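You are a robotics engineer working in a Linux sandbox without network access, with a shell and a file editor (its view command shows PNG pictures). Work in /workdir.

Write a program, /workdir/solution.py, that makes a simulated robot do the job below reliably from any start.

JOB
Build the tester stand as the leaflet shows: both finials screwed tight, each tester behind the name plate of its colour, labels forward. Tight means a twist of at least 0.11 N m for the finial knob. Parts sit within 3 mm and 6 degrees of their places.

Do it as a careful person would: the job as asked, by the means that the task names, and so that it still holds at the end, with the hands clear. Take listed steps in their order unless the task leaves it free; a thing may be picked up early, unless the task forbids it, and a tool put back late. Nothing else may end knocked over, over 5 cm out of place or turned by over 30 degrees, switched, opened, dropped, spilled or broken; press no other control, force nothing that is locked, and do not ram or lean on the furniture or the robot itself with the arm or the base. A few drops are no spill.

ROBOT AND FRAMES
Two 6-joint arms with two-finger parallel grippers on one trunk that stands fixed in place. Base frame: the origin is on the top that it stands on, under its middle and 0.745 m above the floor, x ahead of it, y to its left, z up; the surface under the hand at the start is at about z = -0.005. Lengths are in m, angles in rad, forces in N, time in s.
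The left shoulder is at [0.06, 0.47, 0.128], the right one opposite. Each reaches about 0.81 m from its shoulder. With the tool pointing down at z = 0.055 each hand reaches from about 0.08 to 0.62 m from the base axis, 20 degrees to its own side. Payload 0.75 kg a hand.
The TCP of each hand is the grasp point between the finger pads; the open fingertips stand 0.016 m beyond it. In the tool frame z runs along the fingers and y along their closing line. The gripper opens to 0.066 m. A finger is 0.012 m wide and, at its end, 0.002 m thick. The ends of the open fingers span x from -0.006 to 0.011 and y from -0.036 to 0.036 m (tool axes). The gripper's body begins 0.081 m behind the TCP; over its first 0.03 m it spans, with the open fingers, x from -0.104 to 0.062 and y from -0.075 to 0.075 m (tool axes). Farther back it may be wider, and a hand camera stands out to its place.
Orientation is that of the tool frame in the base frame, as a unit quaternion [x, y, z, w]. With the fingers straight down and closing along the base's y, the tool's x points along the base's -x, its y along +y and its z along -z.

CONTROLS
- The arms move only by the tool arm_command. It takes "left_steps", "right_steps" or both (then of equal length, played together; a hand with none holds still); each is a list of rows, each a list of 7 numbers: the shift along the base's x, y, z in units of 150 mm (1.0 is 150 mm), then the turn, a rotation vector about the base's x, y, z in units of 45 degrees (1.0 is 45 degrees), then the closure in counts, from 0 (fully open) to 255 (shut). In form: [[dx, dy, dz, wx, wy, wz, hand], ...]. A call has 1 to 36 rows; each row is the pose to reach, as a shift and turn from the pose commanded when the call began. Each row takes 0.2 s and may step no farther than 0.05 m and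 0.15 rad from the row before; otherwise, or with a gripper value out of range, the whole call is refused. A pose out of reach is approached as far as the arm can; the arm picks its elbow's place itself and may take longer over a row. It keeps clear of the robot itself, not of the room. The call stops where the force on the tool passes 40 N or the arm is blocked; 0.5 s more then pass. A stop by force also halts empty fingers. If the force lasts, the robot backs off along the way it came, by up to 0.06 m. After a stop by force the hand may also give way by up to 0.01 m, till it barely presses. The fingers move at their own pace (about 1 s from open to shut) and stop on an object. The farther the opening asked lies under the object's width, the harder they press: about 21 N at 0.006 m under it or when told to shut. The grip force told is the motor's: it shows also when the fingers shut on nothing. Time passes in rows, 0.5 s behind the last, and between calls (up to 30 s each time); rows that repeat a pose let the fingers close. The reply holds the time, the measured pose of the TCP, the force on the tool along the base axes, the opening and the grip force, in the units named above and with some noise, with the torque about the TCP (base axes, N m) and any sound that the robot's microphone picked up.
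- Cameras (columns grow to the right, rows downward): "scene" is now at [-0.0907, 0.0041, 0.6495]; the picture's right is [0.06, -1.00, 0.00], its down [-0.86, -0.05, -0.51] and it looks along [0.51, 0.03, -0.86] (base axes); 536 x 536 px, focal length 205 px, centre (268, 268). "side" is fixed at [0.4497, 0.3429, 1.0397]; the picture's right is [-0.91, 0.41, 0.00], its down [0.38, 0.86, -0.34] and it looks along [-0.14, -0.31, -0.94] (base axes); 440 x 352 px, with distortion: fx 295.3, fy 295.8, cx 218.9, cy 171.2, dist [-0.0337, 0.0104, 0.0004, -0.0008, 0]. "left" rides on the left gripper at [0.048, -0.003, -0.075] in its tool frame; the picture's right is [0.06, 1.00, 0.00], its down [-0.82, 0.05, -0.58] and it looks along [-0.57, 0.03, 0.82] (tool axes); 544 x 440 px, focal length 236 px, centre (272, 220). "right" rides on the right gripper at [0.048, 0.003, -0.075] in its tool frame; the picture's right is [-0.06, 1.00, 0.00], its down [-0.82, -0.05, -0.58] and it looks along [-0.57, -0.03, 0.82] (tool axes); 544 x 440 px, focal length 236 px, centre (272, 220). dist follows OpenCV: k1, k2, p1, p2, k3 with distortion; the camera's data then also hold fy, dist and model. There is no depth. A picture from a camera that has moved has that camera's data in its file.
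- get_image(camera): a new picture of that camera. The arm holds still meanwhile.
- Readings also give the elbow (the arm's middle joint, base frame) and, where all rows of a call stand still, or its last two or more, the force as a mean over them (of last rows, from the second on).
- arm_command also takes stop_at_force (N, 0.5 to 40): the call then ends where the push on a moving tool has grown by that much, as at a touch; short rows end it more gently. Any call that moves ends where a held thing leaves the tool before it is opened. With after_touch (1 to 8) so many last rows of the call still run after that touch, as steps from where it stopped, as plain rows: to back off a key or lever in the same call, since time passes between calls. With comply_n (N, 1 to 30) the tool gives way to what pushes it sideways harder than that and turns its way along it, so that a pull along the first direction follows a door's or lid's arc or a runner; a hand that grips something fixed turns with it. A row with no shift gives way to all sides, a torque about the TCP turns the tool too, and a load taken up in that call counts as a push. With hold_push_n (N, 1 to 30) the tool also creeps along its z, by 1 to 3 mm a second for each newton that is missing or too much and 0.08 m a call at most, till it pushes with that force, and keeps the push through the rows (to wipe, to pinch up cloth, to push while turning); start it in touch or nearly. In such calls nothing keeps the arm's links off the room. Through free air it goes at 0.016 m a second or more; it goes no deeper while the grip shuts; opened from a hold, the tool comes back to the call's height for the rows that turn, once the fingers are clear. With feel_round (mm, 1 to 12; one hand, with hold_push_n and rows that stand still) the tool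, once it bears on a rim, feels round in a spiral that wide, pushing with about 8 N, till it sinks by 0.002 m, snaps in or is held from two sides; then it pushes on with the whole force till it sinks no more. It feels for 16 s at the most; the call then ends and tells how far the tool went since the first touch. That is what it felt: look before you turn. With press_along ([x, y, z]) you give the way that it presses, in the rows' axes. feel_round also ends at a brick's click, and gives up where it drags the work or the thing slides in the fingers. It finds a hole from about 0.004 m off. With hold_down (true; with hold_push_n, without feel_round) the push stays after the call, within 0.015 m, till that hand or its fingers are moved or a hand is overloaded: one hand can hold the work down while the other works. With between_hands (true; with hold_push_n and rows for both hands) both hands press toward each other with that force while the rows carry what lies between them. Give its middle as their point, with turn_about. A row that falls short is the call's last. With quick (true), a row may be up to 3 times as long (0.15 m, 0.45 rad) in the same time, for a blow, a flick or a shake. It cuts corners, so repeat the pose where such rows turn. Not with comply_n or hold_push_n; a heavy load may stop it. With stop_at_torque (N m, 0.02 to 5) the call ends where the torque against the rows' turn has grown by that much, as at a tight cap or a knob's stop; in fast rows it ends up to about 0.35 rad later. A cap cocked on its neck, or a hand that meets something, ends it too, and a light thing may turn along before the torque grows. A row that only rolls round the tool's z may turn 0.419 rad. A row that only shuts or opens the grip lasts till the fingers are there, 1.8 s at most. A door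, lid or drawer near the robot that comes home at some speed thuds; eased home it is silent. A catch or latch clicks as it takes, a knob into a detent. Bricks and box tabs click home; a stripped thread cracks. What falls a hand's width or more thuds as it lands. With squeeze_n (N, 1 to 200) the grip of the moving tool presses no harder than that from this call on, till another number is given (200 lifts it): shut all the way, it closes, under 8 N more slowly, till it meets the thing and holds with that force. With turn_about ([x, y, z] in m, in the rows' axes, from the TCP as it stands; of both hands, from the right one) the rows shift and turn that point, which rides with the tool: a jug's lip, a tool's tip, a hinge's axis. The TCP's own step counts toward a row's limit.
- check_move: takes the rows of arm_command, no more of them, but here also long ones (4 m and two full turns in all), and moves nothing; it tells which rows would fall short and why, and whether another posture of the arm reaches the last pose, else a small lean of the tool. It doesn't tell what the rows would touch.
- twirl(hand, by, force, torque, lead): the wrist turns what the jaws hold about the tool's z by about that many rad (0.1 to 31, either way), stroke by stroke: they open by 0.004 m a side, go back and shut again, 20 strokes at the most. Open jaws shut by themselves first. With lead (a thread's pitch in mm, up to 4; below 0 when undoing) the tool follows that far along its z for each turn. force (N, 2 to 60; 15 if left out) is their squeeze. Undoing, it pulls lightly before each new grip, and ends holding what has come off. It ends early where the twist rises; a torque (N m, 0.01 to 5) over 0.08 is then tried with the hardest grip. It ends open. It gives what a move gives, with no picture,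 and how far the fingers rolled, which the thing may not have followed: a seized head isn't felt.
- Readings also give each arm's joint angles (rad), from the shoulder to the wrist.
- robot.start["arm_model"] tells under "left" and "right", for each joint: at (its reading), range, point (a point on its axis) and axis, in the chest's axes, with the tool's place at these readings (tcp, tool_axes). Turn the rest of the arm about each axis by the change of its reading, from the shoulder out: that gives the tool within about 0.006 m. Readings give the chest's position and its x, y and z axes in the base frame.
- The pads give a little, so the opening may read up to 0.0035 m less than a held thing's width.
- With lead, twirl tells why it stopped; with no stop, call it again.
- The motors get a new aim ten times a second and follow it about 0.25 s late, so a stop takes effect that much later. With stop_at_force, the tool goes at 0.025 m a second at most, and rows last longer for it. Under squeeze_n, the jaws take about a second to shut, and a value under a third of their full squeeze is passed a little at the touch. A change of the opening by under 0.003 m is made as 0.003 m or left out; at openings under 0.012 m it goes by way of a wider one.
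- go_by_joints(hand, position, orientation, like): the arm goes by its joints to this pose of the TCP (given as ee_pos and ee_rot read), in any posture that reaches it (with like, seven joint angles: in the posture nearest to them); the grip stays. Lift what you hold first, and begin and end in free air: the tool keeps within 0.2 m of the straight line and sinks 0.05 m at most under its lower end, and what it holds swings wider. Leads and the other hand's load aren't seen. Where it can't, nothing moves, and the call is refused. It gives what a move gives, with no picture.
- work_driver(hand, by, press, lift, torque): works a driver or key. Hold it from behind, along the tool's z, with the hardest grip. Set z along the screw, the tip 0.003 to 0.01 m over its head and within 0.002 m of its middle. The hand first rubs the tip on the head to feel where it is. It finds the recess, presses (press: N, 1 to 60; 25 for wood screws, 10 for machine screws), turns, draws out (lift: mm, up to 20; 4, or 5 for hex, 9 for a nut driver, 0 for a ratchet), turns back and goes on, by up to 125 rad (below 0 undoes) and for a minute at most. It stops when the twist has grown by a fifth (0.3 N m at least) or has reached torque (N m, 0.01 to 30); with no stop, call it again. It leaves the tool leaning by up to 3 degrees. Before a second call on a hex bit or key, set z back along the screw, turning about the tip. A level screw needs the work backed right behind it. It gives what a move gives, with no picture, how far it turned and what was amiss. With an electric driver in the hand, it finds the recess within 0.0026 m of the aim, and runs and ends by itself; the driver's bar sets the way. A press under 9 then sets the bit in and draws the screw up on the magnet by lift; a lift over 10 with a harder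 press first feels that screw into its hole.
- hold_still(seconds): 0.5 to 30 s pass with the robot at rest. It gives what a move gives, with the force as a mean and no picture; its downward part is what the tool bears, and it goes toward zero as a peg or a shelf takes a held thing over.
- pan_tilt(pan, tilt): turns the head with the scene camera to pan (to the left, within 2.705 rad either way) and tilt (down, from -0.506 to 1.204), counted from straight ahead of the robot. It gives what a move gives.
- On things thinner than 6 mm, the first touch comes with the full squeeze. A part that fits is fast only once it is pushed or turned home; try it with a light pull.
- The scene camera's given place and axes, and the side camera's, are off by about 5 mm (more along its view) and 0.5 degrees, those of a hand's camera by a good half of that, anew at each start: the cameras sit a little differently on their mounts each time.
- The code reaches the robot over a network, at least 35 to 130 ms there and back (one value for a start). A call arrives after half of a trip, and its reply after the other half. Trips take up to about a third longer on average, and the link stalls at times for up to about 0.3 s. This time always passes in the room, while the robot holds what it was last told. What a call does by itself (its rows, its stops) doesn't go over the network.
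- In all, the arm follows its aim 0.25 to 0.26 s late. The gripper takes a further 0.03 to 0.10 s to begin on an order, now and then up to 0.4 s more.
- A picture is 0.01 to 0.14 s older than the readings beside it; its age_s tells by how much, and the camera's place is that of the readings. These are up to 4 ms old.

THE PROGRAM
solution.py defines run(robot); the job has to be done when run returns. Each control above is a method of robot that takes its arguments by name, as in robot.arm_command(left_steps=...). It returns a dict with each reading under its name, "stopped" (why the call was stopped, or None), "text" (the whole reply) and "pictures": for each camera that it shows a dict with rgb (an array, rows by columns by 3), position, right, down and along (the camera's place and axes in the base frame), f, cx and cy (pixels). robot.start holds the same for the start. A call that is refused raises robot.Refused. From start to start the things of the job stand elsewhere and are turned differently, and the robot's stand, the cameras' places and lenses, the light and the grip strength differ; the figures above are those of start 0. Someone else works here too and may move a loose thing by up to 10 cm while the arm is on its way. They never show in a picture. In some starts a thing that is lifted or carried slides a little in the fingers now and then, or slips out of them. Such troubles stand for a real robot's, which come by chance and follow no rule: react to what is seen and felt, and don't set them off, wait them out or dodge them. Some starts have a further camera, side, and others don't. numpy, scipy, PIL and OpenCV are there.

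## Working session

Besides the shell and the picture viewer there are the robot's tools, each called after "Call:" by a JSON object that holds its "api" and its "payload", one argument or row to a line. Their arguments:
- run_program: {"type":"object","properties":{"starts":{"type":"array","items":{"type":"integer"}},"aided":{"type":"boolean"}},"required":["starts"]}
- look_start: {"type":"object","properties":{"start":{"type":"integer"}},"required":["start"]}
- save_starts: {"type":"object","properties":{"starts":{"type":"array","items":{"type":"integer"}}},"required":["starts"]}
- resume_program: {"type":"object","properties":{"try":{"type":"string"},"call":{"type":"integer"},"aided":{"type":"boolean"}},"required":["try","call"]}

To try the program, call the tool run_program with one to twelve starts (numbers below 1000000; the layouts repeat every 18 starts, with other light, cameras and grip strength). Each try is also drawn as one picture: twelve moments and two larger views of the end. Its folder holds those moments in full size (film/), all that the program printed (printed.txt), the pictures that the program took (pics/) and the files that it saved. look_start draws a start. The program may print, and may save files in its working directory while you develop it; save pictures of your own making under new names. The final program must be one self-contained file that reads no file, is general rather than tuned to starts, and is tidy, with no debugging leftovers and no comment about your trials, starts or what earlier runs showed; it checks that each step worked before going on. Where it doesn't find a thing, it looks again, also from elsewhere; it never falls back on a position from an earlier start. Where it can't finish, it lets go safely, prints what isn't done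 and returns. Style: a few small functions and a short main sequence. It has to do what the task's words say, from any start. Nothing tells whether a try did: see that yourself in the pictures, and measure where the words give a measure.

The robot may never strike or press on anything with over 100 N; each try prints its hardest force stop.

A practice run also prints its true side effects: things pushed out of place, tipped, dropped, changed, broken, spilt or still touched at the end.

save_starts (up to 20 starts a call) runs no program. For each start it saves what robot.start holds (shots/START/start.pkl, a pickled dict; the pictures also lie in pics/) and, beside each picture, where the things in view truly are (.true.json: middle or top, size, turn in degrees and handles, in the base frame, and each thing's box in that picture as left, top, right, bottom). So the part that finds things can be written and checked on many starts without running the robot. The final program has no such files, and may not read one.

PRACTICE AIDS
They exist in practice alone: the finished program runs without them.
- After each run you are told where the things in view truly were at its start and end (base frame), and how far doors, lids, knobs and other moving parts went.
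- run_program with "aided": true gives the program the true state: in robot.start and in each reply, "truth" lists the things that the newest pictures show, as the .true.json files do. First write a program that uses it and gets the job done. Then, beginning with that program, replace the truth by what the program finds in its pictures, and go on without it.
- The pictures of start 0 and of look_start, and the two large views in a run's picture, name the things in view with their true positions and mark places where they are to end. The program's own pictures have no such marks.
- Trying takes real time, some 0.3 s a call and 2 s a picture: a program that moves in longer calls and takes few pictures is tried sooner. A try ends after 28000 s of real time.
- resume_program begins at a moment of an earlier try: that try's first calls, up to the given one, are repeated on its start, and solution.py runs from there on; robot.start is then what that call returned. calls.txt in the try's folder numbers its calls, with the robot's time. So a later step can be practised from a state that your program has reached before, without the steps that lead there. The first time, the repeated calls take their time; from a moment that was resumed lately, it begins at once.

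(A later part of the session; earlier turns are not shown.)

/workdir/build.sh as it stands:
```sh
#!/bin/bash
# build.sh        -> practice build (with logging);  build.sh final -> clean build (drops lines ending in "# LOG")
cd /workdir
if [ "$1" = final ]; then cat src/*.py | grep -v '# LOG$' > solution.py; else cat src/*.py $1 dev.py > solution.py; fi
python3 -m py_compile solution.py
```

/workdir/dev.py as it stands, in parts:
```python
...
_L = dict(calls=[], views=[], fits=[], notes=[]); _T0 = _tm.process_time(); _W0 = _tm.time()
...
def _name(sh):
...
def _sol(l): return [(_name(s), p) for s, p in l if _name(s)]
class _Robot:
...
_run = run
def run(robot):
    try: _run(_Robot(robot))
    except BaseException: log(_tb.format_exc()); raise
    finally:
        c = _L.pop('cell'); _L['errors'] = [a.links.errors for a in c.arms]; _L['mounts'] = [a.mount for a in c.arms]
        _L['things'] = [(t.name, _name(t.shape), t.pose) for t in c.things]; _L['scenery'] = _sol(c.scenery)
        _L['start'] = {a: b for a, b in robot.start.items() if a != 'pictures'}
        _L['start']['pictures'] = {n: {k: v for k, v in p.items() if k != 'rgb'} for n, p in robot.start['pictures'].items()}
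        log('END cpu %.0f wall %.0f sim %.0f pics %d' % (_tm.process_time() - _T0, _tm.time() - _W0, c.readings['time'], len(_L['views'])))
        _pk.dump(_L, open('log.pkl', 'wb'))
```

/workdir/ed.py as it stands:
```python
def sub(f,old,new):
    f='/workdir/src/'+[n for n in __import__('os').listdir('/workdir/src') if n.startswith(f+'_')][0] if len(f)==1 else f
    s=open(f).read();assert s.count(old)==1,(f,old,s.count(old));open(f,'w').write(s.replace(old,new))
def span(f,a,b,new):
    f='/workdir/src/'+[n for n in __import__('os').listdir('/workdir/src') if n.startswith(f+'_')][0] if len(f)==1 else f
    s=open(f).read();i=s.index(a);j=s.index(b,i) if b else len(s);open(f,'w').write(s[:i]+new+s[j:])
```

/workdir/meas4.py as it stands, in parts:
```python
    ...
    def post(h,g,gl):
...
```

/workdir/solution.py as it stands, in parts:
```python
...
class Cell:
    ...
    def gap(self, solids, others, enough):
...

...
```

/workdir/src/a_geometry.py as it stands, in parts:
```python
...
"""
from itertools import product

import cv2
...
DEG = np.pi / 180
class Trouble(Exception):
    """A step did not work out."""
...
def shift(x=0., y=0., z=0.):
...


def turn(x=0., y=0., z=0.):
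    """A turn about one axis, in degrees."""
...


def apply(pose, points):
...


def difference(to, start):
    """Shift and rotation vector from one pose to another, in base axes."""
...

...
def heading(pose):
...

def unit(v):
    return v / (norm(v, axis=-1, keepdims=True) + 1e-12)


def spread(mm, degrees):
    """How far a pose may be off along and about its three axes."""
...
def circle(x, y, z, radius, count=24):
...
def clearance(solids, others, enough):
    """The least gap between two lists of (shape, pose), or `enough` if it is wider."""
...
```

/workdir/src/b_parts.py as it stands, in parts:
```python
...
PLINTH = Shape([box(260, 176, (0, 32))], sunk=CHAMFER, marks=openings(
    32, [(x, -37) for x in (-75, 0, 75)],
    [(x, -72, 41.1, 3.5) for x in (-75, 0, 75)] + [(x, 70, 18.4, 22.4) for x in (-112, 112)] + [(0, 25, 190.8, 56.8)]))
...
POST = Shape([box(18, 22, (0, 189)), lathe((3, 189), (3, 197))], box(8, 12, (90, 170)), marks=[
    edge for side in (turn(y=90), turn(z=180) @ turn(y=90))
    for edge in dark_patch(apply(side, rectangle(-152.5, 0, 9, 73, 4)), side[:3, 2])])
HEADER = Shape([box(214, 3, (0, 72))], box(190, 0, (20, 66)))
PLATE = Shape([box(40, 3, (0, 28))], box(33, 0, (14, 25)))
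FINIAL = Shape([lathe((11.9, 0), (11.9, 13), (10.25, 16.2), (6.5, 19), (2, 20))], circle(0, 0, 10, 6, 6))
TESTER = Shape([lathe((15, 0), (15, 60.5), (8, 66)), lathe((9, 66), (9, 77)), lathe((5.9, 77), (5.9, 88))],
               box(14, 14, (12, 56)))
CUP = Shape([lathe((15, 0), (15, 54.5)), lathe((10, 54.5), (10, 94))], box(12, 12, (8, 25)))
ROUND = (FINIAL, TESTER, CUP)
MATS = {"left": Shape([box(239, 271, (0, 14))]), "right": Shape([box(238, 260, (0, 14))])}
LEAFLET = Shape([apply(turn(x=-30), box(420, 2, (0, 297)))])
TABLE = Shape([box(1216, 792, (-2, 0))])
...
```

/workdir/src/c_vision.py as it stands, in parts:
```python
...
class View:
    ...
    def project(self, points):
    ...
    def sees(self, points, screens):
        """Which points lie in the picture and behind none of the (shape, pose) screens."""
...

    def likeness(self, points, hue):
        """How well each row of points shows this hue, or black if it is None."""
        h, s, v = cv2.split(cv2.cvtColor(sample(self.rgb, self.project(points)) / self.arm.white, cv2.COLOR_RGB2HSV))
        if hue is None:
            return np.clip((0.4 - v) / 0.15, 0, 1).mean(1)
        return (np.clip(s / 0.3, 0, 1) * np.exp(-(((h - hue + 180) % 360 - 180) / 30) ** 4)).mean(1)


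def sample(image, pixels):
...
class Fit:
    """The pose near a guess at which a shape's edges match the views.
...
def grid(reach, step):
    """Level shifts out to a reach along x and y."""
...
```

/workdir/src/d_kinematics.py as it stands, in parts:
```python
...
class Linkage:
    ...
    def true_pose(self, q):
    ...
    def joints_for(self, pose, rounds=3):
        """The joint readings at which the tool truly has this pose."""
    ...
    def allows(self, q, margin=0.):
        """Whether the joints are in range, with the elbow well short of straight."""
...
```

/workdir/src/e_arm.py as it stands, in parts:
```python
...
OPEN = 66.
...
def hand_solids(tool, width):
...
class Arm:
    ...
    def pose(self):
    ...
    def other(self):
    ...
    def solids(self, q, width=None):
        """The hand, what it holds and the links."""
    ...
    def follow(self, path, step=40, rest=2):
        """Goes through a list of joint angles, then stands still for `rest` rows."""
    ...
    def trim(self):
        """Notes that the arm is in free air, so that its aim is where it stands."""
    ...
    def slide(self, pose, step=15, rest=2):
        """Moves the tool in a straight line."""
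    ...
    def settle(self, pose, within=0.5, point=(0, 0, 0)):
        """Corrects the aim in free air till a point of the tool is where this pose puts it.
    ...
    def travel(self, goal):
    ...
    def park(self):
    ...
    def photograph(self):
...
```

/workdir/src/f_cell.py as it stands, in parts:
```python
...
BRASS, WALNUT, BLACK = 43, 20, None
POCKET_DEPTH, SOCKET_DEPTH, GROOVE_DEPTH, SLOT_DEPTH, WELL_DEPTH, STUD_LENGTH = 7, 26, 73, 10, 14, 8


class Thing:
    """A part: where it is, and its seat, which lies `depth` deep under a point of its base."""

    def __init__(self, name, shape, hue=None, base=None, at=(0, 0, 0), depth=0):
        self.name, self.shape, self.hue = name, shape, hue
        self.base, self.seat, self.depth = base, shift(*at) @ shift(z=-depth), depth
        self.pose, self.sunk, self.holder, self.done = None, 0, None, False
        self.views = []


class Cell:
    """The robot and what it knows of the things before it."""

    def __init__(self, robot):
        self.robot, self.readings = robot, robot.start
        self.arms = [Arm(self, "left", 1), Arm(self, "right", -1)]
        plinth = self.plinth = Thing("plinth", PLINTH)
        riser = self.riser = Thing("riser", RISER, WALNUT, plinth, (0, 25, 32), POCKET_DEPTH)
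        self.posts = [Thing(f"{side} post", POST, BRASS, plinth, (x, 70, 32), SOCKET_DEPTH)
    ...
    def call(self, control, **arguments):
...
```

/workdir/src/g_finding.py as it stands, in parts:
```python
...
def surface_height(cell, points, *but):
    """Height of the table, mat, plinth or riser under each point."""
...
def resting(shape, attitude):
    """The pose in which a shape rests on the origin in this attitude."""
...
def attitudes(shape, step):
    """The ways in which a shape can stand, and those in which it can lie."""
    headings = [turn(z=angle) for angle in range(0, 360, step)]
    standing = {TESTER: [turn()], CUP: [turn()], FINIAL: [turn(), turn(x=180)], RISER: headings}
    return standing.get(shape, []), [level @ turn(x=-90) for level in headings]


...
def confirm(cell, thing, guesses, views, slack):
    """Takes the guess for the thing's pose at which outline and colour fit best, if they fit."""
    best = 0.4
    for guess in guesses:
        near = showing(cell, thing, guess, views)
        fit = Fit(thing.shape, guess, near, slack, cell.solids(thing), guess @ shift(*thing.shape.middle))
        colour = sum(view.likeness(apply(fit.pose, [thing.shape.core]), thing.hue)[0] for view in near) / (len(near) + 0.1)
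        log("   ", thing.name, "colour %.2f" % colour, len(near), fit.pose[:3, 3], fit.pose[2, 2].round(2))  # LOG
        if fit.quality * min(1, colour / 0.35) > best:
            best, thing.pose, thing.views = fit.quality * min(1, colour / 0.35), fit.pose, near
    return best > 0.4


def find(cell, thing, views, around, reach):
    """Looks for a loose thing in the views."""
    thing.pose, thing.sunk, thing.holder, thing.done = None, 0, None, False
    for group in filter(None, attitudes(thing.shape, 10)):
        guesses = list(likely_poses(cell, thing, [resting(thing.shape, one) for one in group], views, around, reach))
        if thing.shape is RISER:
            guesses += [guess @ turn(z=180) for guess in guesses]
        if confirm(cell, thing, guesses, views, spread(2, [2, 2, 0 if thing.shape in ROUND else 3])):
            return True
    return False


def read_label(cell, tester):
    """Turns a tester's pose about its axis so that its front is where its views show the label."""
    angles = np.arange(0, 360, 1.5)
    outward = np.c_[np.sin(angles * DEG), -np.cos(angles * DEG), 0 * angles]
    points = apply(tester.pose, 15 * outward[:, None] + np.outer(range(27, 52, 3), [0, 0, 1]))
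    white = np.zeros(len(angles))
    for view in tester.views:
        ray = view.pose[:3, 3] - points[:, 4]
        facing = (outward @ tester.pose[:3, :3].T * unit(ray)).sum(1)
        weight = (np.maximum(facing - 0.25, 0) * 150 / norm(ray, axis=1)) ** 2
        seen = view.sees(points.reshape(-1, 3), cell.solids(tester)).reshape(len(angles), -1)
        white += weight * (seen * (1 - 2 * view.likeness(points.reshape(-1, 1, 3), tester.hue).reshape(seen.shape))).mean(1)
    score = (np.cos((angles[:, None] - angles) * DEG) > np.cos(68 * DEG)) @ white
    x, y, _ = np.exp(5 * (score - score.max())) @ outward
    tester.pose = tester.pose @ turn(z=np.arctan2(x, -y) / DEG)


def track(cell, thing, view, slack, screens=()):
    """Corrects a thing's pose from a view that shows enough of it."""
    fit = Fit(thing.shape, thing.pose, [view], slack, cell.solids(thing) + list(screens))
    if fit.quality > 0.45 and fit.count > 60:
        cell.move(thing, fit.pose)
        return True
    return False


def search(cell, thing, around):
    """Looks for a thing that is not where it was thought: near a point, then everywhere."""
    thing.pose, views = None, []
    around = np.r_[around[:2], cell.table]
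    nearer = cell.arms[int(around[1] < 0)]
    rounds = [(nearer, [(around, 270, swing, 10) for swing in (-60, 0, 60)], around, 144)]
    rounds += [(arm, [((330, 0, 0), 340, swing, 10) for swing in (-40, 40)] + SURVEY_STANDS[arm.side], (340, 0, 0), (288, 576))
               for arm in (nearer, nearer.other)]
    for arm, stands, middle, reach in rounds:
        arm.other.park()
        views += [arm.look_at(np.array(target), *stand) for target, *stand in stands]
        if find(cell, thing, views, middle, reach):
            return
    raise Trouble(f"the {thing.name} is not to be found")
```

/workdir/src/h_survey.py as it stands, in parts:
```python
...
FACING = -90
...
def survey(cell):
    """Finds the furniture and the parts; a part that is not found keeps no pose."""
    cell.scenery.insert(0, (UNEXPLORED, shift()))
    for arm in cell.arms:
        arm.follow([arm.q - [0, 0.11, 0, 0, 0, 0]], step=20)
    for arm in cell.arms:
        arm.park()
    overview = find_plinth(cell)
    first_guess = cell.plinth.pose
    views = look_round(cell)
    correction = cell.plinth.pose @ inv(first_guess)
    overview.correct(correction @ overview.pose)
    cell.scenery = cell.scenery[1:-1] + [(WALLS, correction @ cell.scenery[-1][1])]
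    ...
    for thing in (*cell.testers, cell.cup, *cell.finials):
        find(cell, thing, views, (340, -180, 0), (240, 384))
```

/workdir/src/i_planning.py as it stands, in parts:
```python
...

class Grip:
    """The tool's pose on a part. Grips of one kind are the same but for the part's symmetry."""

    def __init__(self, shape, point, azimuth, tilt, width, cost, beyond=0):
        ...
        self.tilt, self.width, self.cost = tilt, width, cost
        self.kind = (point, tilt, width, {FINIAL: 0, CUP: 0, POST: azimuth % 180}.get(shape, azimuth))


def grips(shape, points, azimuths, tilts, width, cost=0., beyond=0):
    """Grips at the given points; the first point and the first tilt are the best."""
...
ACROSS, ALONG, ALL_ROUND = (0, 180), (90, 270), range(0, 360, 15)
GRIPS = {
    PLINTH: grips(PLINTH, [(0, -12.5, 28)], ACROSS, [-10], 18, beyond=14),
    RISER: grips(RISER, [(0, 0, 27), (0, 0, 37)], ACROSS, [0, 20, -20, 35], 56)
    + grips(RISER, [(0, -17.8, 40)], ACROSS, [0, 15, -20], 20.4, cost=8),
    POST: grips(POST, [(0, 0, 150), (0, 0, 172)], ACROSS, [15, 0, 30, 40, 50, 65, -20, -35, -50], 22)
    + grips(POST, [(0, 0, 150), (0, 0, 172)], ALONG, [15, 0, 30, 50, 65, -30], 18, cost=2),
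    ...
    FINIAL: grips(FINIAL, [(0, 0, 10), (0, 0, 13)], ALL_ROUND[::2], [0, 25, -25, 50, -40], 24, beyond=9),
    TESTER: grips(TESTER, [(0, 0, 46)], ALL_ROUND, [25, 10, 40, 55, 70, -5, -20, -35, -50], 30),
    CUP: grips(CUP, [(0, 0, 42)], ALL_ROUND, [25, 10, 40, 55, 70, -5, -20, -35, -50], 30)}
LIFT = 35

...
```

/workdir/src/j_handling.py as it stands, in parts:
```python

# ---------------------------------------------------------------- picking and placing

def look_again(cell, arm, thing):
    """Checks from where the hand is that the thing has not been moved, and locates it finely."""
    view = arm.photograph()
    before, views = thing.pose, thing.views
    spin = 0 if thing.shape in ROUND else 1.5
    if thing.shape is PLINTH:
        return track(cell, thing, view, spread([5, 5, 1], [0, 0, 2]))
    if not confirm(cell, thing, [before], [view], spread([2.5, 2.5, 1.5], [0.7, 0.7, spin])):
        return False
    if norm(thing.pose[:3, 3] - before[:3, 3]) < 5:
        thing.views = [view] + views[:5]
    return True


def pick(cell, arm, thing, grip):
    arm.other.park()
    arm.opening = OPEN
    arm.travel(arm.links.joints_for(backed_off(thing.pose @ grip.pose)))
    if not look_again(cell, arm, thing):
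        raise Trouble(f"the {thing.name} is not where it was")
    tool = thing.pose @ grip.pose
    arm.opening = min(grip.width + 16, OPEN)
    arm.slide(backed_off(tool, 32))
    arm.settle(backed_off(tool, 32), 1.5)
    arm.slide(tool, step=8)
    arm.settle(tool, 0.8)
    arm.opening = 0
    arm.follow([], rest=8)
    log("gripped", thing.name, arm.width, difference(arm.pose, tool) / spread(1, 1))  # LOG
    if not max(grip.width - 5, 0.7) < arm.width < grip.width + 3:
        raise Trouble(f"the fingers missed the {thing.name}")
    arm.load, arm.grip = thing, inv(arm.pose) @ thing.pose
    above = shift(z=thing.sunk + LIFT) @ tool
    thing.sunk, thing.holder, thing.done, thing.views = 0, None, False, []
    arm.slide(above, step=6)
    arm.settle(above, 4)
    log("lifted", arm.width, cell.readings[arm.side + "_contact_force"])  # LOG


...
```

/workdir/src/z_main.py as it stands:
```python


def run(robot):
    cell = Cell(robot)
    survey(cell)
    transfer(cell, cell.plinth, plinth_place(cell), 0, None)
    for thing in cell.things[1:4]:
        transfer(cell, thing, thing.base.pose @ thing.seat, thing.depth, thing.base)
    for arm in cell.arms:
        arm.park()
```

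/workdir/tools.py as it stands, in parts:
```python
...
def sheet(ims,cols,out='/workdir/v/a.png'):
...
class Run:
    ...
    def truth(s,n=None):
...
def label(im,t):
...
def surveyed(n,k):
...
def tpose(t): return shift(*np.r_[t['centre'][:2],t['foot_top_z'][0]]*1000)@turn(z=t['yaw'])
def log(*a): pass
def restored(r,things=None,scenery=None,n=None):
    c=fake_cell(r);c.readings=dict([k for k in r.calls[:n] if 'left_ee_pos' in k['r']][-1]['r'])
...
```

```bash
cd /workdir && cat > t5.py <<'E'
from tools import *
for n,k in[(10,0)]:
    r,c,o,V=surveyed(n,k);T=r.truth();G=c.plinth.pose@inv(tpose(T[0]))
    for a in c.arms: a.white=np.percentile(np.vstack([sample(v.rgb,v.project(apply(c.plinth.pose,[grid((120,80),10)+[0,0,32]])))[0] for v in V if v.arm is a][:5]),60,axis=0).astype('f4')
    TT=[G@tpose(t) for t in T if t['name']=='tester'];out=[]
    for p,t in zip(c.posts,[t for t in T if t['name']=='display post']): p.pose=G@tpose(t)
    for t in c.testers: confirm(c,t,TT,V,spread(2,[2,2,0]))
    ims=[]
    for t in c.testers:
        a,z=np.meshgrid(np.arange(-180,180,2)*DEG,np.arange(62,10,-1.))
        for v in (t.views*2)[:6]:
            p=t.pose;P=apply(p,np.dstack([15*np.sin(a),-15*np.cos(a),z]));nn=apply(p,np.dstack([np.sin(a),-np.cos(a),0*z]))-p[:3,3]
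            m=((nn*unit(v.pose[:3,3]-P)).sum(2,keepdims=True)>0.25)*v.sees(P.reshape(-1,3),c.solids(t)).reshape(*a.shape,1)
            lk=v.likeness(P.reshape(-1,1,3),t.hue).reshape(*a.shape,1)
            ims.append(np.vstack([sample(v.rgb,v.project(P))[:,:,::-1]*m,(255-200*lk)*m*[1,1,1]]).astype('u1'))
    sheet(ims,6)
E
OMP_NUM_THREADS=1 python3 t5.py
```

```text
(no output)
```

View /workdir/v/a.png

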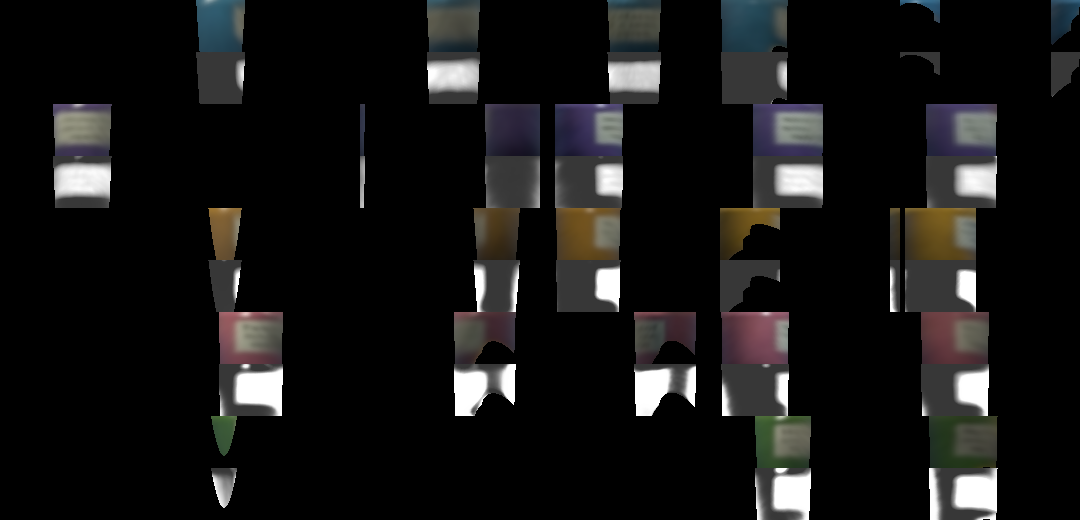

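```bash
cd /workdir && python3 - <<'E'
from ed import *
sub('a',"from itertools import product\n","from collections import namedtuple\nfrom itertools import product\n")
sub('c','''    def likeness(self, points, hue):
        """How well each row of points shows this hue, or black if it is None."""
        h, s, v = cv2.split(cv2.cvtColor(sample(self.rgb, self.project(points)) / self.arm.white, cv2.COLOR_RGB2HSV))
''','''    def colours(self, points):
        """Hue, saturation and brightness at rows of points."""
        return cv2.split(cv2.cvtColor(sample(self.rgb, self.project(points)) / self.arm.white, cv2.COLOR_RGB2HSV))

    def likeness(self, points, hue):
        """How well each row of points shows this hue, or black if it is None."""
        h, s, v = self.colours(points)
''')
sub('b',"ROUND = (FINIAL, TESTER, CUP)\n","ROUND = (FINIAL, TESTER, CUP)\nLABEL_SPAN = 68  # degrees from the middle of a tester's label to its edges\n")
sub('g',"[level @ turn(x=-90) for level in headings]","[level @ turn(x=-90) @ turn(z=90 * (shape in ROUND)) for level in headings]")
span('g',"def read_label(","def track(",'''def read_label(cell, tester, pose, views):
    """The angle about its axis from a tester's front, at this pose, to where the views show its label."""
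    angles = np.arange(-180, 180, 1.)
    outward = np.c_[np.sin(angles * DEG), -np.cos(angles * DEG), 0 * angles]
    points = apply(pose, 15 * outward[:, None] + np.outer([14, 17, 57, *range(28, 50, 3)], [0, 0, 1]))
    pale = 1e-5 * np.cos(angles * DEG)
    for view in views:
        eye = apply(inv(pose), view.pose[:3, 3]) - [0, 0, 40]
        facing = (outward * unit(eye * [1, 1, 0] - 15 * outward)).sum(1)
        seen = view.sees(points.reshape(-1, 3), cell.solids(tester)).reshape(len(angles), -1) & (facing > 0.5)[:, None]
        if seen[:, :3].sum() > 20:
            saturation = view.colours(points)[1]
            paleness = np.clip(1.5 - 3 * saturation / np.percentile(saturation[:, :3][seen[:, :3]], 70), -1, 1)
            pale += (seen * paleness)[:, 3:].mean(1) * (facing - 0.5) * norm(eye[:2]) * 1e4 / norm(eye) ** 3
    score = (np.cos((angles[:, None] - angles) * DEG) > np.cos(LABEL_SPAN * DEG)) @ pale
    return angles[score.argmax()]


''')
sub('h',"        find(cell, thing, views, (340, -180, 0), (240, 384))","        find(cell, thing, views, (340, -180, 0), (240, 384))\n    log('SURVEY', cell)  # LOG")
sub('g','''        if confirm(cell, thing, guesses, views, spread(2, [2, 2, 0 if thing.shape in ROUND else 3])):
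            return True
''','''        if confirm(cell, thing, guesses, views, spread(2, [2, 2, 0 if thing.shape in ROUND else 3])):
            if thing.shape is TESTER and is_upright(thing.pose):
                thing.pose = thing.pose @ turn(z=read_label(cell, thing, thing.pose, views))
            return True
''')
sub('g',"thing.pose, thing.sunk, thing.holder, thing.done = None, 0, None, False","thing.pose, thing.sunk, thing.holder = None, 0, None")
sub('g',"best, thing.pose, thing.views = fit.quality * min(1, colour / 0.35), fit.pose, near","best, thing.pose = fit.quality * min(1, colour / 0.35), fit.pose")
sub('g','''def search(cell, thing, around):
    """Looks for a thing that is not where it was thought: near a point, then everywhere."""
    thing.pose, views = None, []
    around = np.r_[around[:2], cell.table]
''','''def search(cell, thing):
    """Looks for a lost thing: near where it last was, then everywhere."""
    around, views = np.r_[thing.last_known[:2], cell.table], []
''')
sub('a','def unit(v):','def is_upright(pose):\n    return pose[2, 2] > 0.95\n\n\ndef unit(v):')
span('f','class Thing:','class Cell:','''# A pose for a thing, so deep in its holder.
Spot = namedtuple("Spot", "pose depth holder")


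class Thing:
    """A part: where it is, and its seat, which lies `depth` deep under a point of its base."""

    def __init__(self, name, shape, hue=None, base=None, at=(0, 0, 0), depth=0):
        self.name, self.shape, self.hue = name, shape, hue
        self.base, self.at, self.depth = base, at, depth
        self.pose, self.sunk, self.holder = None, 0, None
        self.last_known = (340, -250)

    @property
    def seat(self):
        return Spot(self.base.pose @ shift(*self.at) @ shift(z=-self.depth), self.depth, self.base)

    def lose(self, pose):
        self.pose, self.sunk, self.holder, self.last_known = None, 0, None, pose[:2, 3]


''')
sub('f',"= 7, 26, 73, 10, 14, 8\n\n\n","= 7, 26, 73, 10, 14, 8\n")
sub('i','''    TESTER: grips(TESTER, [(0, 0, 46)], ALL_ROUND, [25, 10, 40, 55, 70, -5, -20, -35, -50], 30),''','''    TESTER: grips(TESTER, [(0, 0, 46)], FACING_LABEL_EDGE, [25, 10, 40, 0, 55, 70], 30),''')
sub('i',"GRIPS = {","FACING_LABEL_EDGE = [90 + side * angle for side in (1, -1) for angle in (45, 60, 75, 90)]\nGRIPS = {")
sub('i',"{FINIAL: 0, CUP: 0, POST: azimuth % 180}.get(shape, azimuth))","azimuth % SYMMETRY.get(shape, 360))")
sub('i',"class Grip:","SYMMETRY = {FINIAL: 1, CUP: 1, POST: 180}  # degrees\nMove = namedtuple(\"Move\", \"merit arm grip spot\")\n\n\nclass Grip:")
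span('i',"LIFT = 35",None,'''LIFT = 28


def backed_off(tool, by=60):
    return shift(*by * unit([0, 0, 1] - tool[:3, 2])) @ tool


def merit(cell, arm, thing, grip, spot):
    """How much room the arm has to take the thing from a spot or leave it there; None if it can't."""
    tool = spot.pose @ grip.pose
    if tool[2, 2] > -0.3 or abs(tool[2, 1]) > 0.2:
        return None
    stands = [arm.links.joints_for(at, 0) for at in (shift(z=8) @ tool, backed_off(tool), shift(z=spot.depth + LIFT) @ tool)]
    if not all(arm.links.allows(q, 0.03) for q in stands):
        return None
    others, width, room = cell.solids(thing), min(grip.width + 14, OPEN), 16
    if cell.gap(hand_solids(tool, width), others, 1) < 1:
        return None
    for q, opening in zip(stands, (width, OPEN, grip.width)):
        room = cell.gap(arm.solids(q, opening), others, room)
    at_ease = sum(arm.links.allows(q, margin) for q in stands for margin in (0.08, 0.15))
    return room + 0.7 * at_ease - grip.cost if room > 4 else None


def ways(cell, thing, spot, wanted=None):
    """The best move at a spot for each (arm, kind of grip), or for those wanted."""
    best, screwing = {}, spot.holder in cell.posts
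    for arm, grip in product(cell.arms, GRIPS[thing.shape]):
        if (wanted is None or (arm, grip.kind) in wanted) and not (screwing and grip.tilt):
            value = merit(cell, arm, thing, grip, spot)
            if value is not None and value > best.get((arm, grip.kind), [-np.inf])[0]:
                best[arm, grip.kind] = Move(value, arm, grip, spot)
    return best


def resting_spots(cell, thing):
    """Free spots at which a thing can be put down, to be taken anew or by the other hand."""
    here = apply(thing.pose, [thing.shape.middle])
    places = [((x, y, cell.table), None) for x, y in ((130, -220), (60, -220), (80, -150), (110, 200))]
    places += [((*here[0, :2], surface_height(cell, here, thing)[0]), None)] * (not thing.sunk)
    if thing.shape in (*ROUND, POST):
        places += [(apply(cell.plinth.pose, (x, -30, 32)), cell.plinth) for x in (-110, -37.5, 37.5, 110)]
    poses = [turn(z=angle) for angle in range(0, SYMMETRY.get(thing.shape, 360), 60)]
    if thing.shape is FINIAL and thing.pose[2, 2] < -0.5:
        poses, places = attitudes(FINIAL, 45)[1], [place for place in places if not place[1]]
    spots = [Spot(shift(*at) @ resting(thing.shape, pose), 0, holder) for (at, holder), pose in product(places, poses)]
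    if thing.shape in (PLATE, HEADER):
        spots = [other.seat for other in cell.plates if other.shape is thing.shape]
    for spot in spots:
        level = apply(spot.pose, thing.shape.points)[:, 2].min() + spot.depth + 3
        higher = [(shape, pose) for shape, pose in cell.solids(thing) if apply(pose, shape.points)[:, 2].max() > level]
        if clearance([(thing.shape, spot.pose)], higher, 10) >= 10:
            yield spot


def plan(cell, thing, goal):
    """The next move towards the goal: straight there or, where that is cramped, by way of resting spots."""
    def joined(one, other):
        return min(one, other) + 0.1 * abs(one - other)

    def best(moves):
        return max([(joined(move.merit, onward[key].merit), i) for i, (key, move) in enumerate(moves.items())
                    if key in onward], default=(-np.inf, 0))

    taking, onward = ways(cell, thing, Spot(thing.pose, thing.sunk, thing.holder)), ways(cell, thing, goal)
    log("plan", thing.name, len(taking), len(onward), best(taking))  # LOG
    if best(taking)[0] < 4 and taking and thing.shape is not PLINTH:
        for moves in [ways(cell, thing, spot) for spot in resting_spots(cell, thing)] * 2:
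            rest = best(moves)[0] - 5
            for key, move in moves.items():
                value = joined(move.merit, max(rest, -50 if is_upright(move.spot.pose) else -100))
                if key not in onward or value > onward[key].merit:
                    onward[key] = move._replace(merit=value)
    value, index = best(taking)
    if value == -np.inf:
        raise Trouble(f"no hand can bring the {thing.name} to its place")
    key, (_, arm, grip, _) = list(taking.items())[index]
    spot = onward[key].spot
    log("move", arm.side, key[1], round(taking[key].merit, 1), round(value, 1), spot.pose[:3, 3], spot.pose[2, 2].round(1))  # LOG
    return Move(value, arm, grip, spot._replace(pose=spot.pose @ onward[key].grip.pose @ inv(grip.pose)))


def plinth_spot(cell):
    """The free place, facing the robot, at which each arm best reaches the top of the post on its side."""
    def strain(pose):
        reaches = [norm((apply(pose, post.at) - arm.links.shoulder)[:2]) for post, arm in zip(cell.posts, cell.arms)]
        return max(reaches) + 0.7 * abs(pose[0, 3] - 205) + 1.5 * abs(heading(pose) - FACING)

    poses = [shift(x, y, cell.table) @ turn(z=FACING + angle)
             for x, y, angle in product(range(175, 380, 15), range(-120, 121, 5), range(-12, 13, 3))]
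    small = [solid for solid in cell.solids() if solid[0] in ROUND]
    for pose in sorted(poses, key=strain):
        if all(clearance([(PLINTH, pose)], solids, gap) >= gap for solids, gap in ((small, 25), (cell.solids(cell.plinth), 7))):
            log("plinth spot", pose[:3, 3], heading(pose), strain(pose), strain(cell.plinth.pose))  # LOG
            return Spot(pose if strain(pose) < strain(cell.plinth.pose) - 20 else cell.plinth.pose, 0, None)
    return Spot(cell.plinth.pose, 0, None)
''')
open('src/j_handling.py','w').write('''

# ---------------------------------------------------------------- picking and placing

PECKS = [(0, 0), (0, 0), *circle(0, 0, 0, 2, 6)[[0, 3, 1, 4, 2, 5], :2]]
FINIAL_TORQUE, THREAD_PITCH = 0.16, 1.0


def track_holder(cell, holder, view, screens=()):
    if holder:
        track(cell, cell.plinth, view, spread([2.5, 2.5, 0.5], [0, 0, 0.7]), screens)
    if holder not in (None, cell.plinth):
        track(cell, holder, view, spread([1, 1, 0], 0), screens)


def look_again(cell, arm, thing):
    """Locates a thing finely from where the hand is; it counts as lost if it isn't there."""
    view, before = arm.photograph(), thing.pose
    track_holder(cell, thing.holder, view)
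    if thing.shape is PLINTH:
        found = track(cell, thing, view, spread([5, 5, 1], [0, 0, 2]))
    else:
        swivel = abs(thing.pose[2, :3]) * [4, 4, 0 if thing.shape in ROUND else 1.5]
        found = confirm(cell, thing, [thing.pose], [view], spread(2.5 - abs(thing.pose[2, :3]), 0.1 + swivel))
    if not found:
        thing.lose(before)
        raise Trouble(f"the {thing.name} is not where it was")
    if thing.shape is TESTER and is_upright(thing.pose):
        thing.pose = thing.pose @ turn(z=read_label(cell, thing, thing.pose, [view]))
    log("SEEN", thing, thing.pose)  # LOG


def pick(cell, arm, thing, grip):
    """Takes a thing up, unless a close look shows that it needs another grip."""
    arm.other.park()
    arm.opening, planned = OPEN, thing.pose
    arm.travel(arm.links.joints_for(backed_off(planned @ grip.pose)))
    look_again(cell, arm, thing)
    if (abs(difference(thing.pose, planned)) > spread(8, 10)).any():
        return
    tool = thing.pose @ grip.pose
    arm.opening = min(grip.width + 16, OPEN)
    for pose, within in ((backed_off(tool, 32), 1.5), (tool, 0.7)):
        arm.slide(pose, step=8)
        arm.settle(pose, within)
    arm.opening = 0
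    arm.follow([], rest=8)
    log("gripped", thing.name, round(arm.width, 1), difference(arm.pose, tool) / spread(1, 1))  # LOG
    if not max(grip.width - 5, 0.7) < arm.width < grip.width + 3:
        raise Trouble(f"the fingers missed the {thing.name}")
    arm.load, arm.grip = thing, inv(arm.pose) @ thing.pose
    above = shift(z=thing.sunk + LIFT) @ arm.pose
    thing.sunk, thing.holder = 0, None
    arm.slide(above, step=6)
    arm.settle(above, 3)
    log("lifted", round(arm.width, 1), cell.readings[arm.side + "_contact_force"])  # LOG


def check_hold(cell, arm, holder):
    """Locates the held thing and what it is to go on, in the same picture."""
    view, shape = arm.photograph(), arm.load.shape
    tool = arm.links.true_pose(view.q)
    track_holder(cell, holder, view, [(shape, tool @ arm.grip)])
    fit = Fit(shape, tool @ arm.grip, [view], spread([2, 1, 2], [1.5, 4, 2]), cell.solids(), tool)
    if fit.quality > 0.35:
        spin = heading(inv(fit.pose) @ tool @ arm.grip) * (shape in ROUND)
        arm.grip = inv(tool) @ fit.pose @ turn(z=spin)
    if shape is TESTER:
        spin = read_label(cell, arm.load, tool @ arm.grip, [view])
        log("label in hand", spin)  # LOG
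        arm.grip = arm.grip @ turn(z=spin * (abs(spin) < 12))
    log("HELD", arm.load, tool @ arm.grip)  # LOG


def lower(arm, goal, depth):
    """Lowers the held thing till it rests. Returns how far above its goal that is."""
    hover = shift(z=depth + 5) @ goal @ inv(arm.grip)
    arm.slide(hover, step=4)
    arm.settle(hover, 0.5 if depth else 1.2, arm.grip[:3, 3])
    log("hover", difference(arm.pose @ arm.grip, goal) / spread(1, 1))  # LOG
    seated = shift(z=(goal - arm.pose @ arm.grip)[2, 3]) @ arm.pose
    for height in [*np.arange(depth - 5, -2, -7), -6, -9]:
        arm.slide(shift(z=height) @ seated, step=3)
        above = (arm.pose - seated)[2, 3]
        if above > height + 3.5:
            break
    log("down", height, difference(arm.pose @ arm.grip, goal) / spread(1, 1), arm.cell.readings[arm.side + "_contact_force"])  # LOG
    return above


def screw_tight(cell, arm):
    for _ in range(4):
        reply = cell.call("twirl", hand=arm.side, by=30, force=15, torque=FINIAL_TORQUE, lead=THREAD_PITCH)
        arm.trim()
        if reply["stopped"] or "tight" in reply["text"] or "twist" in reply["text"]:
            return


def let_go(arm):
    """Takes the push off, opens a little and backs away."""
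    arm.follow([arm.q])
    arm.load, arm.opening = None, min(arm.width + 16, OPEN)
    arm.follow([], rest=5)
    arm.slide(backed_off(arm.pose), step=10, rest=0)
    arm.opening = OPEN
    arm.follow([], rest=4)
    arm.trim()


def place(cell, arm, spot):
    """Sets the held thing down at a spot, feeling round for the way in where it meets a rim."""
    thing, (goal, depth, holder) = arm.load, spot
    arm.travel(arm.links.joints_for(shift(z=depth + LIFT) @ goal @ inv(arm.grip)))
    on_holder = inv(holder.pose) @ goal if holder else None
    for peck in PECKS:
        arm.slide(shift(z=depth + 17) @ goal @ inv(arm.grip), step=6)
        arm.trim()
        check_hold(cell, arm, holder)
        goal = holder.pose @ on_holder if holder else goal
        if lower(arm, shift(*peck) @ goal, depth) < (2 + depth / 2 if depth else 8) or thing.shape is FINIAL:
            break
    else:
        raise Trouble(f"the {thing.name} does not go in")
    if holder in cell.posts:
        screw_tight(cell, arm)
        arm.opening = arm.width
    cell.move(thing, goal)
    thing.sunk, thing.holder = depth, holder
    let_go(arm)
    look_again(cell, arm, thing)
    log("placed", thing.name, difference(thing.pose, holder.pose @ on_holder if holder else goal) / spread(1, 1))  # LOG


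def recover(cell):
    """After a trouble: notes what was dropped and gets the hands clear."""
    for arm in cell.arms:
        if arm.load and arm.width < 1:
            arm.load.lose(arm.pose)
            arm.load = None
        if arm.load:
            arm.slide(shift(z=25) @ arm.pose)
        elif arm.opening < OPEN:
            let_go(arm)


def is_at(thing, spot):
    off = inv(spot.pose) @ thing.pose
    period = SYMMETRY.get(thing.shape, 360)
    return (thing.holder is spot.holder and norm(off[:3, 3]) < 4 and off[2, 2] > np.cos(4 * DEG)
            and abs((heading(off) + period / 2) % period - period / 2) < 3.5)


def bring(cell, thing):
    """Gets a thing into its place, in as many moves as that takes."""
    move = None
    for _ in range(8):
        try:
            if not (move and move.arm.load):
                if thing.pose is None:
                    search(cell, thing)
                goal = thing.seat if thing.base else plinth_spot(cell)
                if is_at(thing, goal):
                    return
                move = plan(cell, thing, goal)
                pick(cell, move.arm, thing, move.grip)
            if move.arm.load:
                place(cell, move.arm, move.spot)
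        except Trouble as trouble:
            print(f"Trying again: {trouble}.")
            recover(cell)
    raise Trouble(f"the {thing.name} could not be put in its place")
''')
open('src/z_main.py','w').write('''

def run(robot):
    cell = Cell(robot)
    survey(cell)
    for thing in cell.things:
        try:
            bring(cell, thing)
        except Trouble as trouble:
            print(trouble)
            if any(arm.load for arm in cell.arms):
                return
    for arm in cell.arms:
        arm.park()
''')
sub('dev.py','''def log(*a):
''','''def _tp(t): return shift(*np.array(t['centre']) * 1000) @ turn(z=t['yaw'])
def log(*a):
    if a[0] == 'SURVEY':
        c = a[1]; _L['survey'] = ([(t.name, _name(t.shape), t.pose, t.sunk) for t in c.things], _sol(c.scenery), len(_L['calls']))
        a = ('SURVEY missing', [t.name for t in c.things if t.pose is None], 'finials', [(t.pose[:3, 3].round(), t.pose[2, 2].round()) for t in c.finials if t.pose is not None])
    if a[0] in ('SEEN', 'HELD'):
        c = _L['cell']; T = _L['calls'][-1]['r'].get('truth')
        if not T: return
        _L['tp'] = ([t for t in T if t['name'] == 'display plinth'] + [_L.get('tp') or [t for t in _L['st'] if t['name'] == 'display plinth'][0]])[0]
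        mine = inv(c.plinth.pose @ shift(z=16)) @ a[2] @ shift(*a[1].shape.middle)
        t = min(T, key=lambda t: norm((inv(_tp(_L['tp'])) @ _tp(t) - mine)[:3, 3])); true = inv(_tp(_L['tp'])) @ _tp(t)
        a = (a[0], a[1].name, '|', t['name'], true[:3, 3].round(1), 'tilt', t['tilt'], 'err', (mine - true)[:3, 3].round(1), 'yaw err %.1f' % heading(inv(true) @ mine))
''')
sub('dev.py',"    try: _run(_Robot(robot))","    _L['st'] = robot.start.get('truth')\n    try: _run(_Robot(robot))")
E
cat > t7.py <<'E'
# offline dry run of the planner from a run's survey state
from tools import *
import time,tools
def dry(c,verbose=True):
    for t in c.things:
        if t.pose is None: print('   MISSING',t.name);continue
        out=[];t0=time.time()
        for i in range(5):
            g=t.seat if t.base else plinth_spot(c)
            if is_at(t,g): break
            try: m=plan(c,t,g)
            except Trouble as e: out.append('FAIL');c.move(t,g.pose);t.holder=g.holder;t.sunk=g.depth;break
            c.move(t,m.spot.pose);t.holder=m.spot.holder;t.sunk=m.spot.depth
            out.append(f"{m.arm.side[0]} t{m.grip.tilt} w{m.grip.width} m{m.merit:.0f}"+(f" ->{m.spot.pose[:2,3].round()}" if m.spot.holder is not t.base or not m.spot.depth else ''))
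        if verbose or len(out)!=1 or 'FAIL' in out or m.merit<5: print('  ',t.name,out,'%.0fs'%(time.time()-t0))
if __name__=='__main__':
    for k in sys.argv[2:]:
        r=Run(sys.argv[1],k);c=restored(r,*r.survey) if hasattr(r,'survey') else restored(r)
        print(k);dry(c,len(sys.argv)==3)
E
./build.sh && echo OK && OMP_NUM_THREADS=1 python3 t7.py 10 0
```

```text
OKTraceback (most recent call last):
  File "/workdir/t7.py", line 18, in <module>
    r=Run(sys.argv[1],k);c=restored(r,*r.survey) if hasattr(r,'survey') else restored(r)
                                                                             ~~~~~~~~^^^
  File "/workdir/tools.py", line 97, in restored
    for a in c.arms: a.rebase()
                     ^^^^^^^^
AttributeError: 'Arm' object has no attribute 'rebase'
```

```bash
cd /workdir && sed -i 's/a.rebase()/a.trim()/' tools.py && OMP_NUM_THREADS=1 python3 t7.py 10 0
```

```text
0
   plinth [] 4s
   riser ['r t20 w56 m16'] 0s
   left post ['l t15 w22 m20'] 1s
   right post ['r t15 w22 m20'] 1s
   header card ['l t-15 w3 m18'] 0s
   finial of the left post ['r t0 w24 m10 ->[186.  38.]', 'l t0 w24 m14'] 7s
   finial of the right post ['r t0 w24 m14'] 1s
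   purple plate ['l t-15 w40 m13'] 0s
   blue plate ['l t-15 w40 m11'] 0s
   green plate ['l t-15 w40 m14'] 0s
   pink plate ['l t15 w40 m14'] 0s
   amber plate ['l t-15 w40 m14'] 0s
   blue tester ['r t40 w30 m9'] 0s
   blotter cup ['FAIL'] 1s
   purple tester ['r t25 w30 m7 ->[  60. -220.]', 'r t55 w30 m9'] 20s
   amber tester ['r t10 w30 m12'] 1s
   pink tester ['r t25 w30 m14'] 1s
   green tester ['r t25 w30 m14'] 1s
```

```bash
cd /workdir && cat > t8.py <<'E'
# why no way: t8.py run start thingname [goal]
from t7 import *
def why(c,t,spot):
    from collections import Counter
    for arm in c.arms:
      for g in GRIPS[t.shape]:
        tool=spot.pose@g.pose
        if tool[2,2]>-.3 or abs(tool[2,1])>.2: continue
        st=[arm.links.joints_for(at,0) for at in (shift(z=8)@tool,backed_off(tool),shift(z=spot.depth+LIFT)@tool)]
        ok=[arm.links.allows(q,.03) for q in st]
        if st[0][2]<.3: continue
        o=c.solids(t);w=min(g.width+14,OPEN)
        worst=min((c.gap([s],[b],30),nm(s[0]),nm(b[0]),i) for i,(q,op) in enumerate(zip(st,(w,OPEN,g.width))) for s in arm.solids(q,op) for b in o)
        yield arm.side[0],g.kind,tool[:3,2].round(1),ok,st[1].round(2),round(c.gap(hand_solids(tool,w),o,20),1),round(worst[0],1),worst[1:]
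def nm(sh):
    import tools
    return ([k for k,v in vars(tools).items() if v is sh]+['MAT'])[0]
if __name__=='__main__':
    r=Run(*sys.argv[1:3]);c=restored(r,*r.survey) if hasattr(r,'survey') else restored(r)
    for t in c.things:
        if sys.argv[3] in t.name: break
        g=t.seat if t.base else plinth_spot(c);t.pose=g.pose
    print(t.pose)
    for x in why(c,t,t.seat if len(sys.argv)>4 else Spot(t.pose,t.sunk,None)): print(*x)
E
OMP_NUM_THREADS=1 python3 t8.py 10 0 cup | sed 's/np\.//g'; OMP_NUM_THREADS=1 python3 t8.py 10 0 'purple tester' g | grep '^r' | sed 's/np\.//g' | grep -E ', (25|40), 30'
```

```text
[[  -0.03    0.03    1.    439.57]
 [  -1.     -0.     -0.03 -316.07]
 [  -0.     -1.      0.03    6.48]
 [   0.      0.      0.      1.  ]]
r ((0, 0, 42), 40, 30, 0) [-0.7  0.  -0.7] [False_, False_, False_] [0.26 1.27 0.19 0.27 2.52 0.52] -6.1 -6.2 ('LOWER_LINK', 'WALLS', 1)
r ((0, 0, 42), 55, 30, 0) [-0.5  0.  -0.8] [True_, True_, True_] [0.29 0.89 0.82 0.12 2.03 0.39] 0.5 7.3 ('FINGER', 'ARM_BASE', 0)
r ((0, 0, 42), 70, 30, 0) [-0.3  0.  -1. ] [True_, True_, True_] [0.32 0.63 1.2  0.04 1.65 0.38] -0.3 6.4 ('FINGER', 'ARM_BASE', 0)
r ((0, 0, 42), -35, 30, 0) [-0.8  0.  -0.6] [False_, False_, False_] [ 0.26  1.29  0.19  0.32  2.57 -2.6 ] -3.3 -8.0 ('LOWER_LINK', 'WALLS', 1)
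r ((0, 0, 42), -50, 30, 0) [-0.6  0.  -0.8] [True_, False_, True_] [ 0.28  1.    0.64  0.15  2.18 -2.73] -4.8 1.9 ('FINGER', 'ARM_BASE', 0)
r ((0, 0, 46), 25, 30, 135) [ 0.3  0.3 -0.9] [True_, True_, True_] [ 1.25  0.05  1.85 -0.31  0.9   0.63] -6.4 -7.1 ('PALM', 'POST', 0)
r ((0, 0, 46), 40, 30, 135) [ 0.5  0.5 -0.8] [True_, True_, True_] [ 1.32 -0.05  2.08 -0.69  0.61  1.02] 2.9 3.5 ('FINGER', 'POST', 0)
r ((0, 0, 46), 25, 30, 150) [ 0.2  0.4 -0.9] [True_, True_, True_] [ 1.19  0.03  1.88 -0.13  0.85  0.22] -10.5 -10.7 ('FINGER', 'FINIAL', 1)
r ((0, 0, 46), 40, 30, 150) [ 0.3  0.6 -0.8] [True_, True_, True_] [ 1.2  -0.09  2.13 -0.28  0.46  0.36] -4.2 -4.0 ('FINGER', 'POST', 0)
r ((0, 0, 46), 25, 30, 165) [ 0.1  0.4 -0.9] [True_, True_, True_] [ 1.11  0.03  1.87  0.06  0.86 -0.22] -10.5 -11.5 ('PALM', 'HEADER', 0)
r ((0, 0, 46), 40, 30, 165) [ 0.2  0.6 -0.8] [True_, True_, True_] [ 1.08 -0.08  2.12  0.32  0.5  -0.48] -11.8 -11.7 ('FINGER', 'POST', 0)
r ((0, 0, 46), 25, 30, 180) [ 0.   0.4 -0.9] [True_, True_, True_] [ 1.05  0.06  1.83  0.22  0.93 -0.62] -11.5 -11.3 ('PALM', 'POST', 0)
r ((0, 0, 46), 40, 30, 180) [ 0.   0.6 -0.8] [True_, True_, True_] [ 0.96 -0.03  2.06  0.63  0.68 -1.03] -11.4 -11.3 ('FINGER', 'HEADER', 0)
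r ((0, 0, 46), 25, 30, 45) [ 0.3 -0.3 -0.9] [True_, True_, True_] [ 1.35  0.49  1.21 -0.44  1.71  2.18] -10.7 -7.1 ('FINGER', 'CUP', 0)
r ((0, 0, 46), 40, 30, 45) [ 0.5 -0.5 -0.8] [True_, True_, True_] [ 1.43  0.62  1.09 -0.63  1.88  2.22] -11.2 -10.8 ('FINGER', 'CUP', 0)
r ((0, 0, 46), 25, 30, 30) [ 0.2 -0.4 -0.9] [True_, True_, True_] [ 1.32  0.57  1.07 -0.38  1.84  2.38] -1.7 -7.4 ('PALM', 'HEADER', 0)
r ((0, 0, 46), 40, 30, 30) [ 0.3 -0.6 -0.8] [True_, True_, True_] [ 1.38  0.75  0.86 -0.57  2.08  2.36] -11.2 -11.4 ('FINGER', 'CUP', 0)
r ((0, 0, 46), 25, 30, 15) [ 0.1 -0.4 -0.9] [True_, True_, True_] [ 1.28  0.64  0.95 -0.31  1.96  2.59] -3.7 -10.4 ('FINGER', 'HEADER', 1)
r ((0, 0, 46), 40, 30, 15) [ 0.2 -0.6 -0.8] [True_, False_, True_] [ 1.33  0.9   0.57 -0.49  2.29  2.51] -5.9 -9.3 ('FINGER', 'HEADER', 1)
r ((0, 0, 46), 25, 30, 0) [ 0.  -0.4 -0.9] [True_, True_, True_] [ 1.24  0.7   0.85 -0.23  2.05  2.81] -8.3 -9.3 ('FINGER', 'HEADER', 2)
r ((0, 0, 46), 40, 30, 0) [ 0.  -0.6 -0.8] [False_, False_, False_] [ 1.27  1.09  0.19 -0.41  2.54  2.67] -9.8 -9.7 ('PALM', 'CUP', 0)
```

```bash
cd /workdir && python3 - <<'E'
from ed import *
sub('i',"for angle in (45, 60, 75, 90)]","for angle in (30, 45, 60, 75, 90)]")
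sub('i',"[25, 10, 40, 0, 55, 70], 30),","[25, 10, 40, 0, 55, 70], 30, beyond=5)\n    + grips(TESTER, [(0, 0, 73)], FACING_LABEL_EDGE, [15, 5, 30], 18, cost=3, beyond=11),")
sub('i',"[25, 10, 40, 55, 70, -5, -20, -35, -50], 30)}","[25, 10, 40, 55, 70, -5, -20, -35, -50], 30, beyond=5)}")
E
./build.sh && echo OK && OMP_NUM_THREADS=1 python3 t7.py 10 0 | tail -6
```

```text
OK
   blue tester ['r t30 w18 m15'] 1s
   blotter cup ['r t70 w30 m10'] 1s
   purple tester ['r t30 w18 m12'] 1s
   amber tester ['r t15 w18 m17'] 2s
   pink tester ['r t25 w30 m18'] 2s
   green tester ['r t25 w30 m18'] 2s
```

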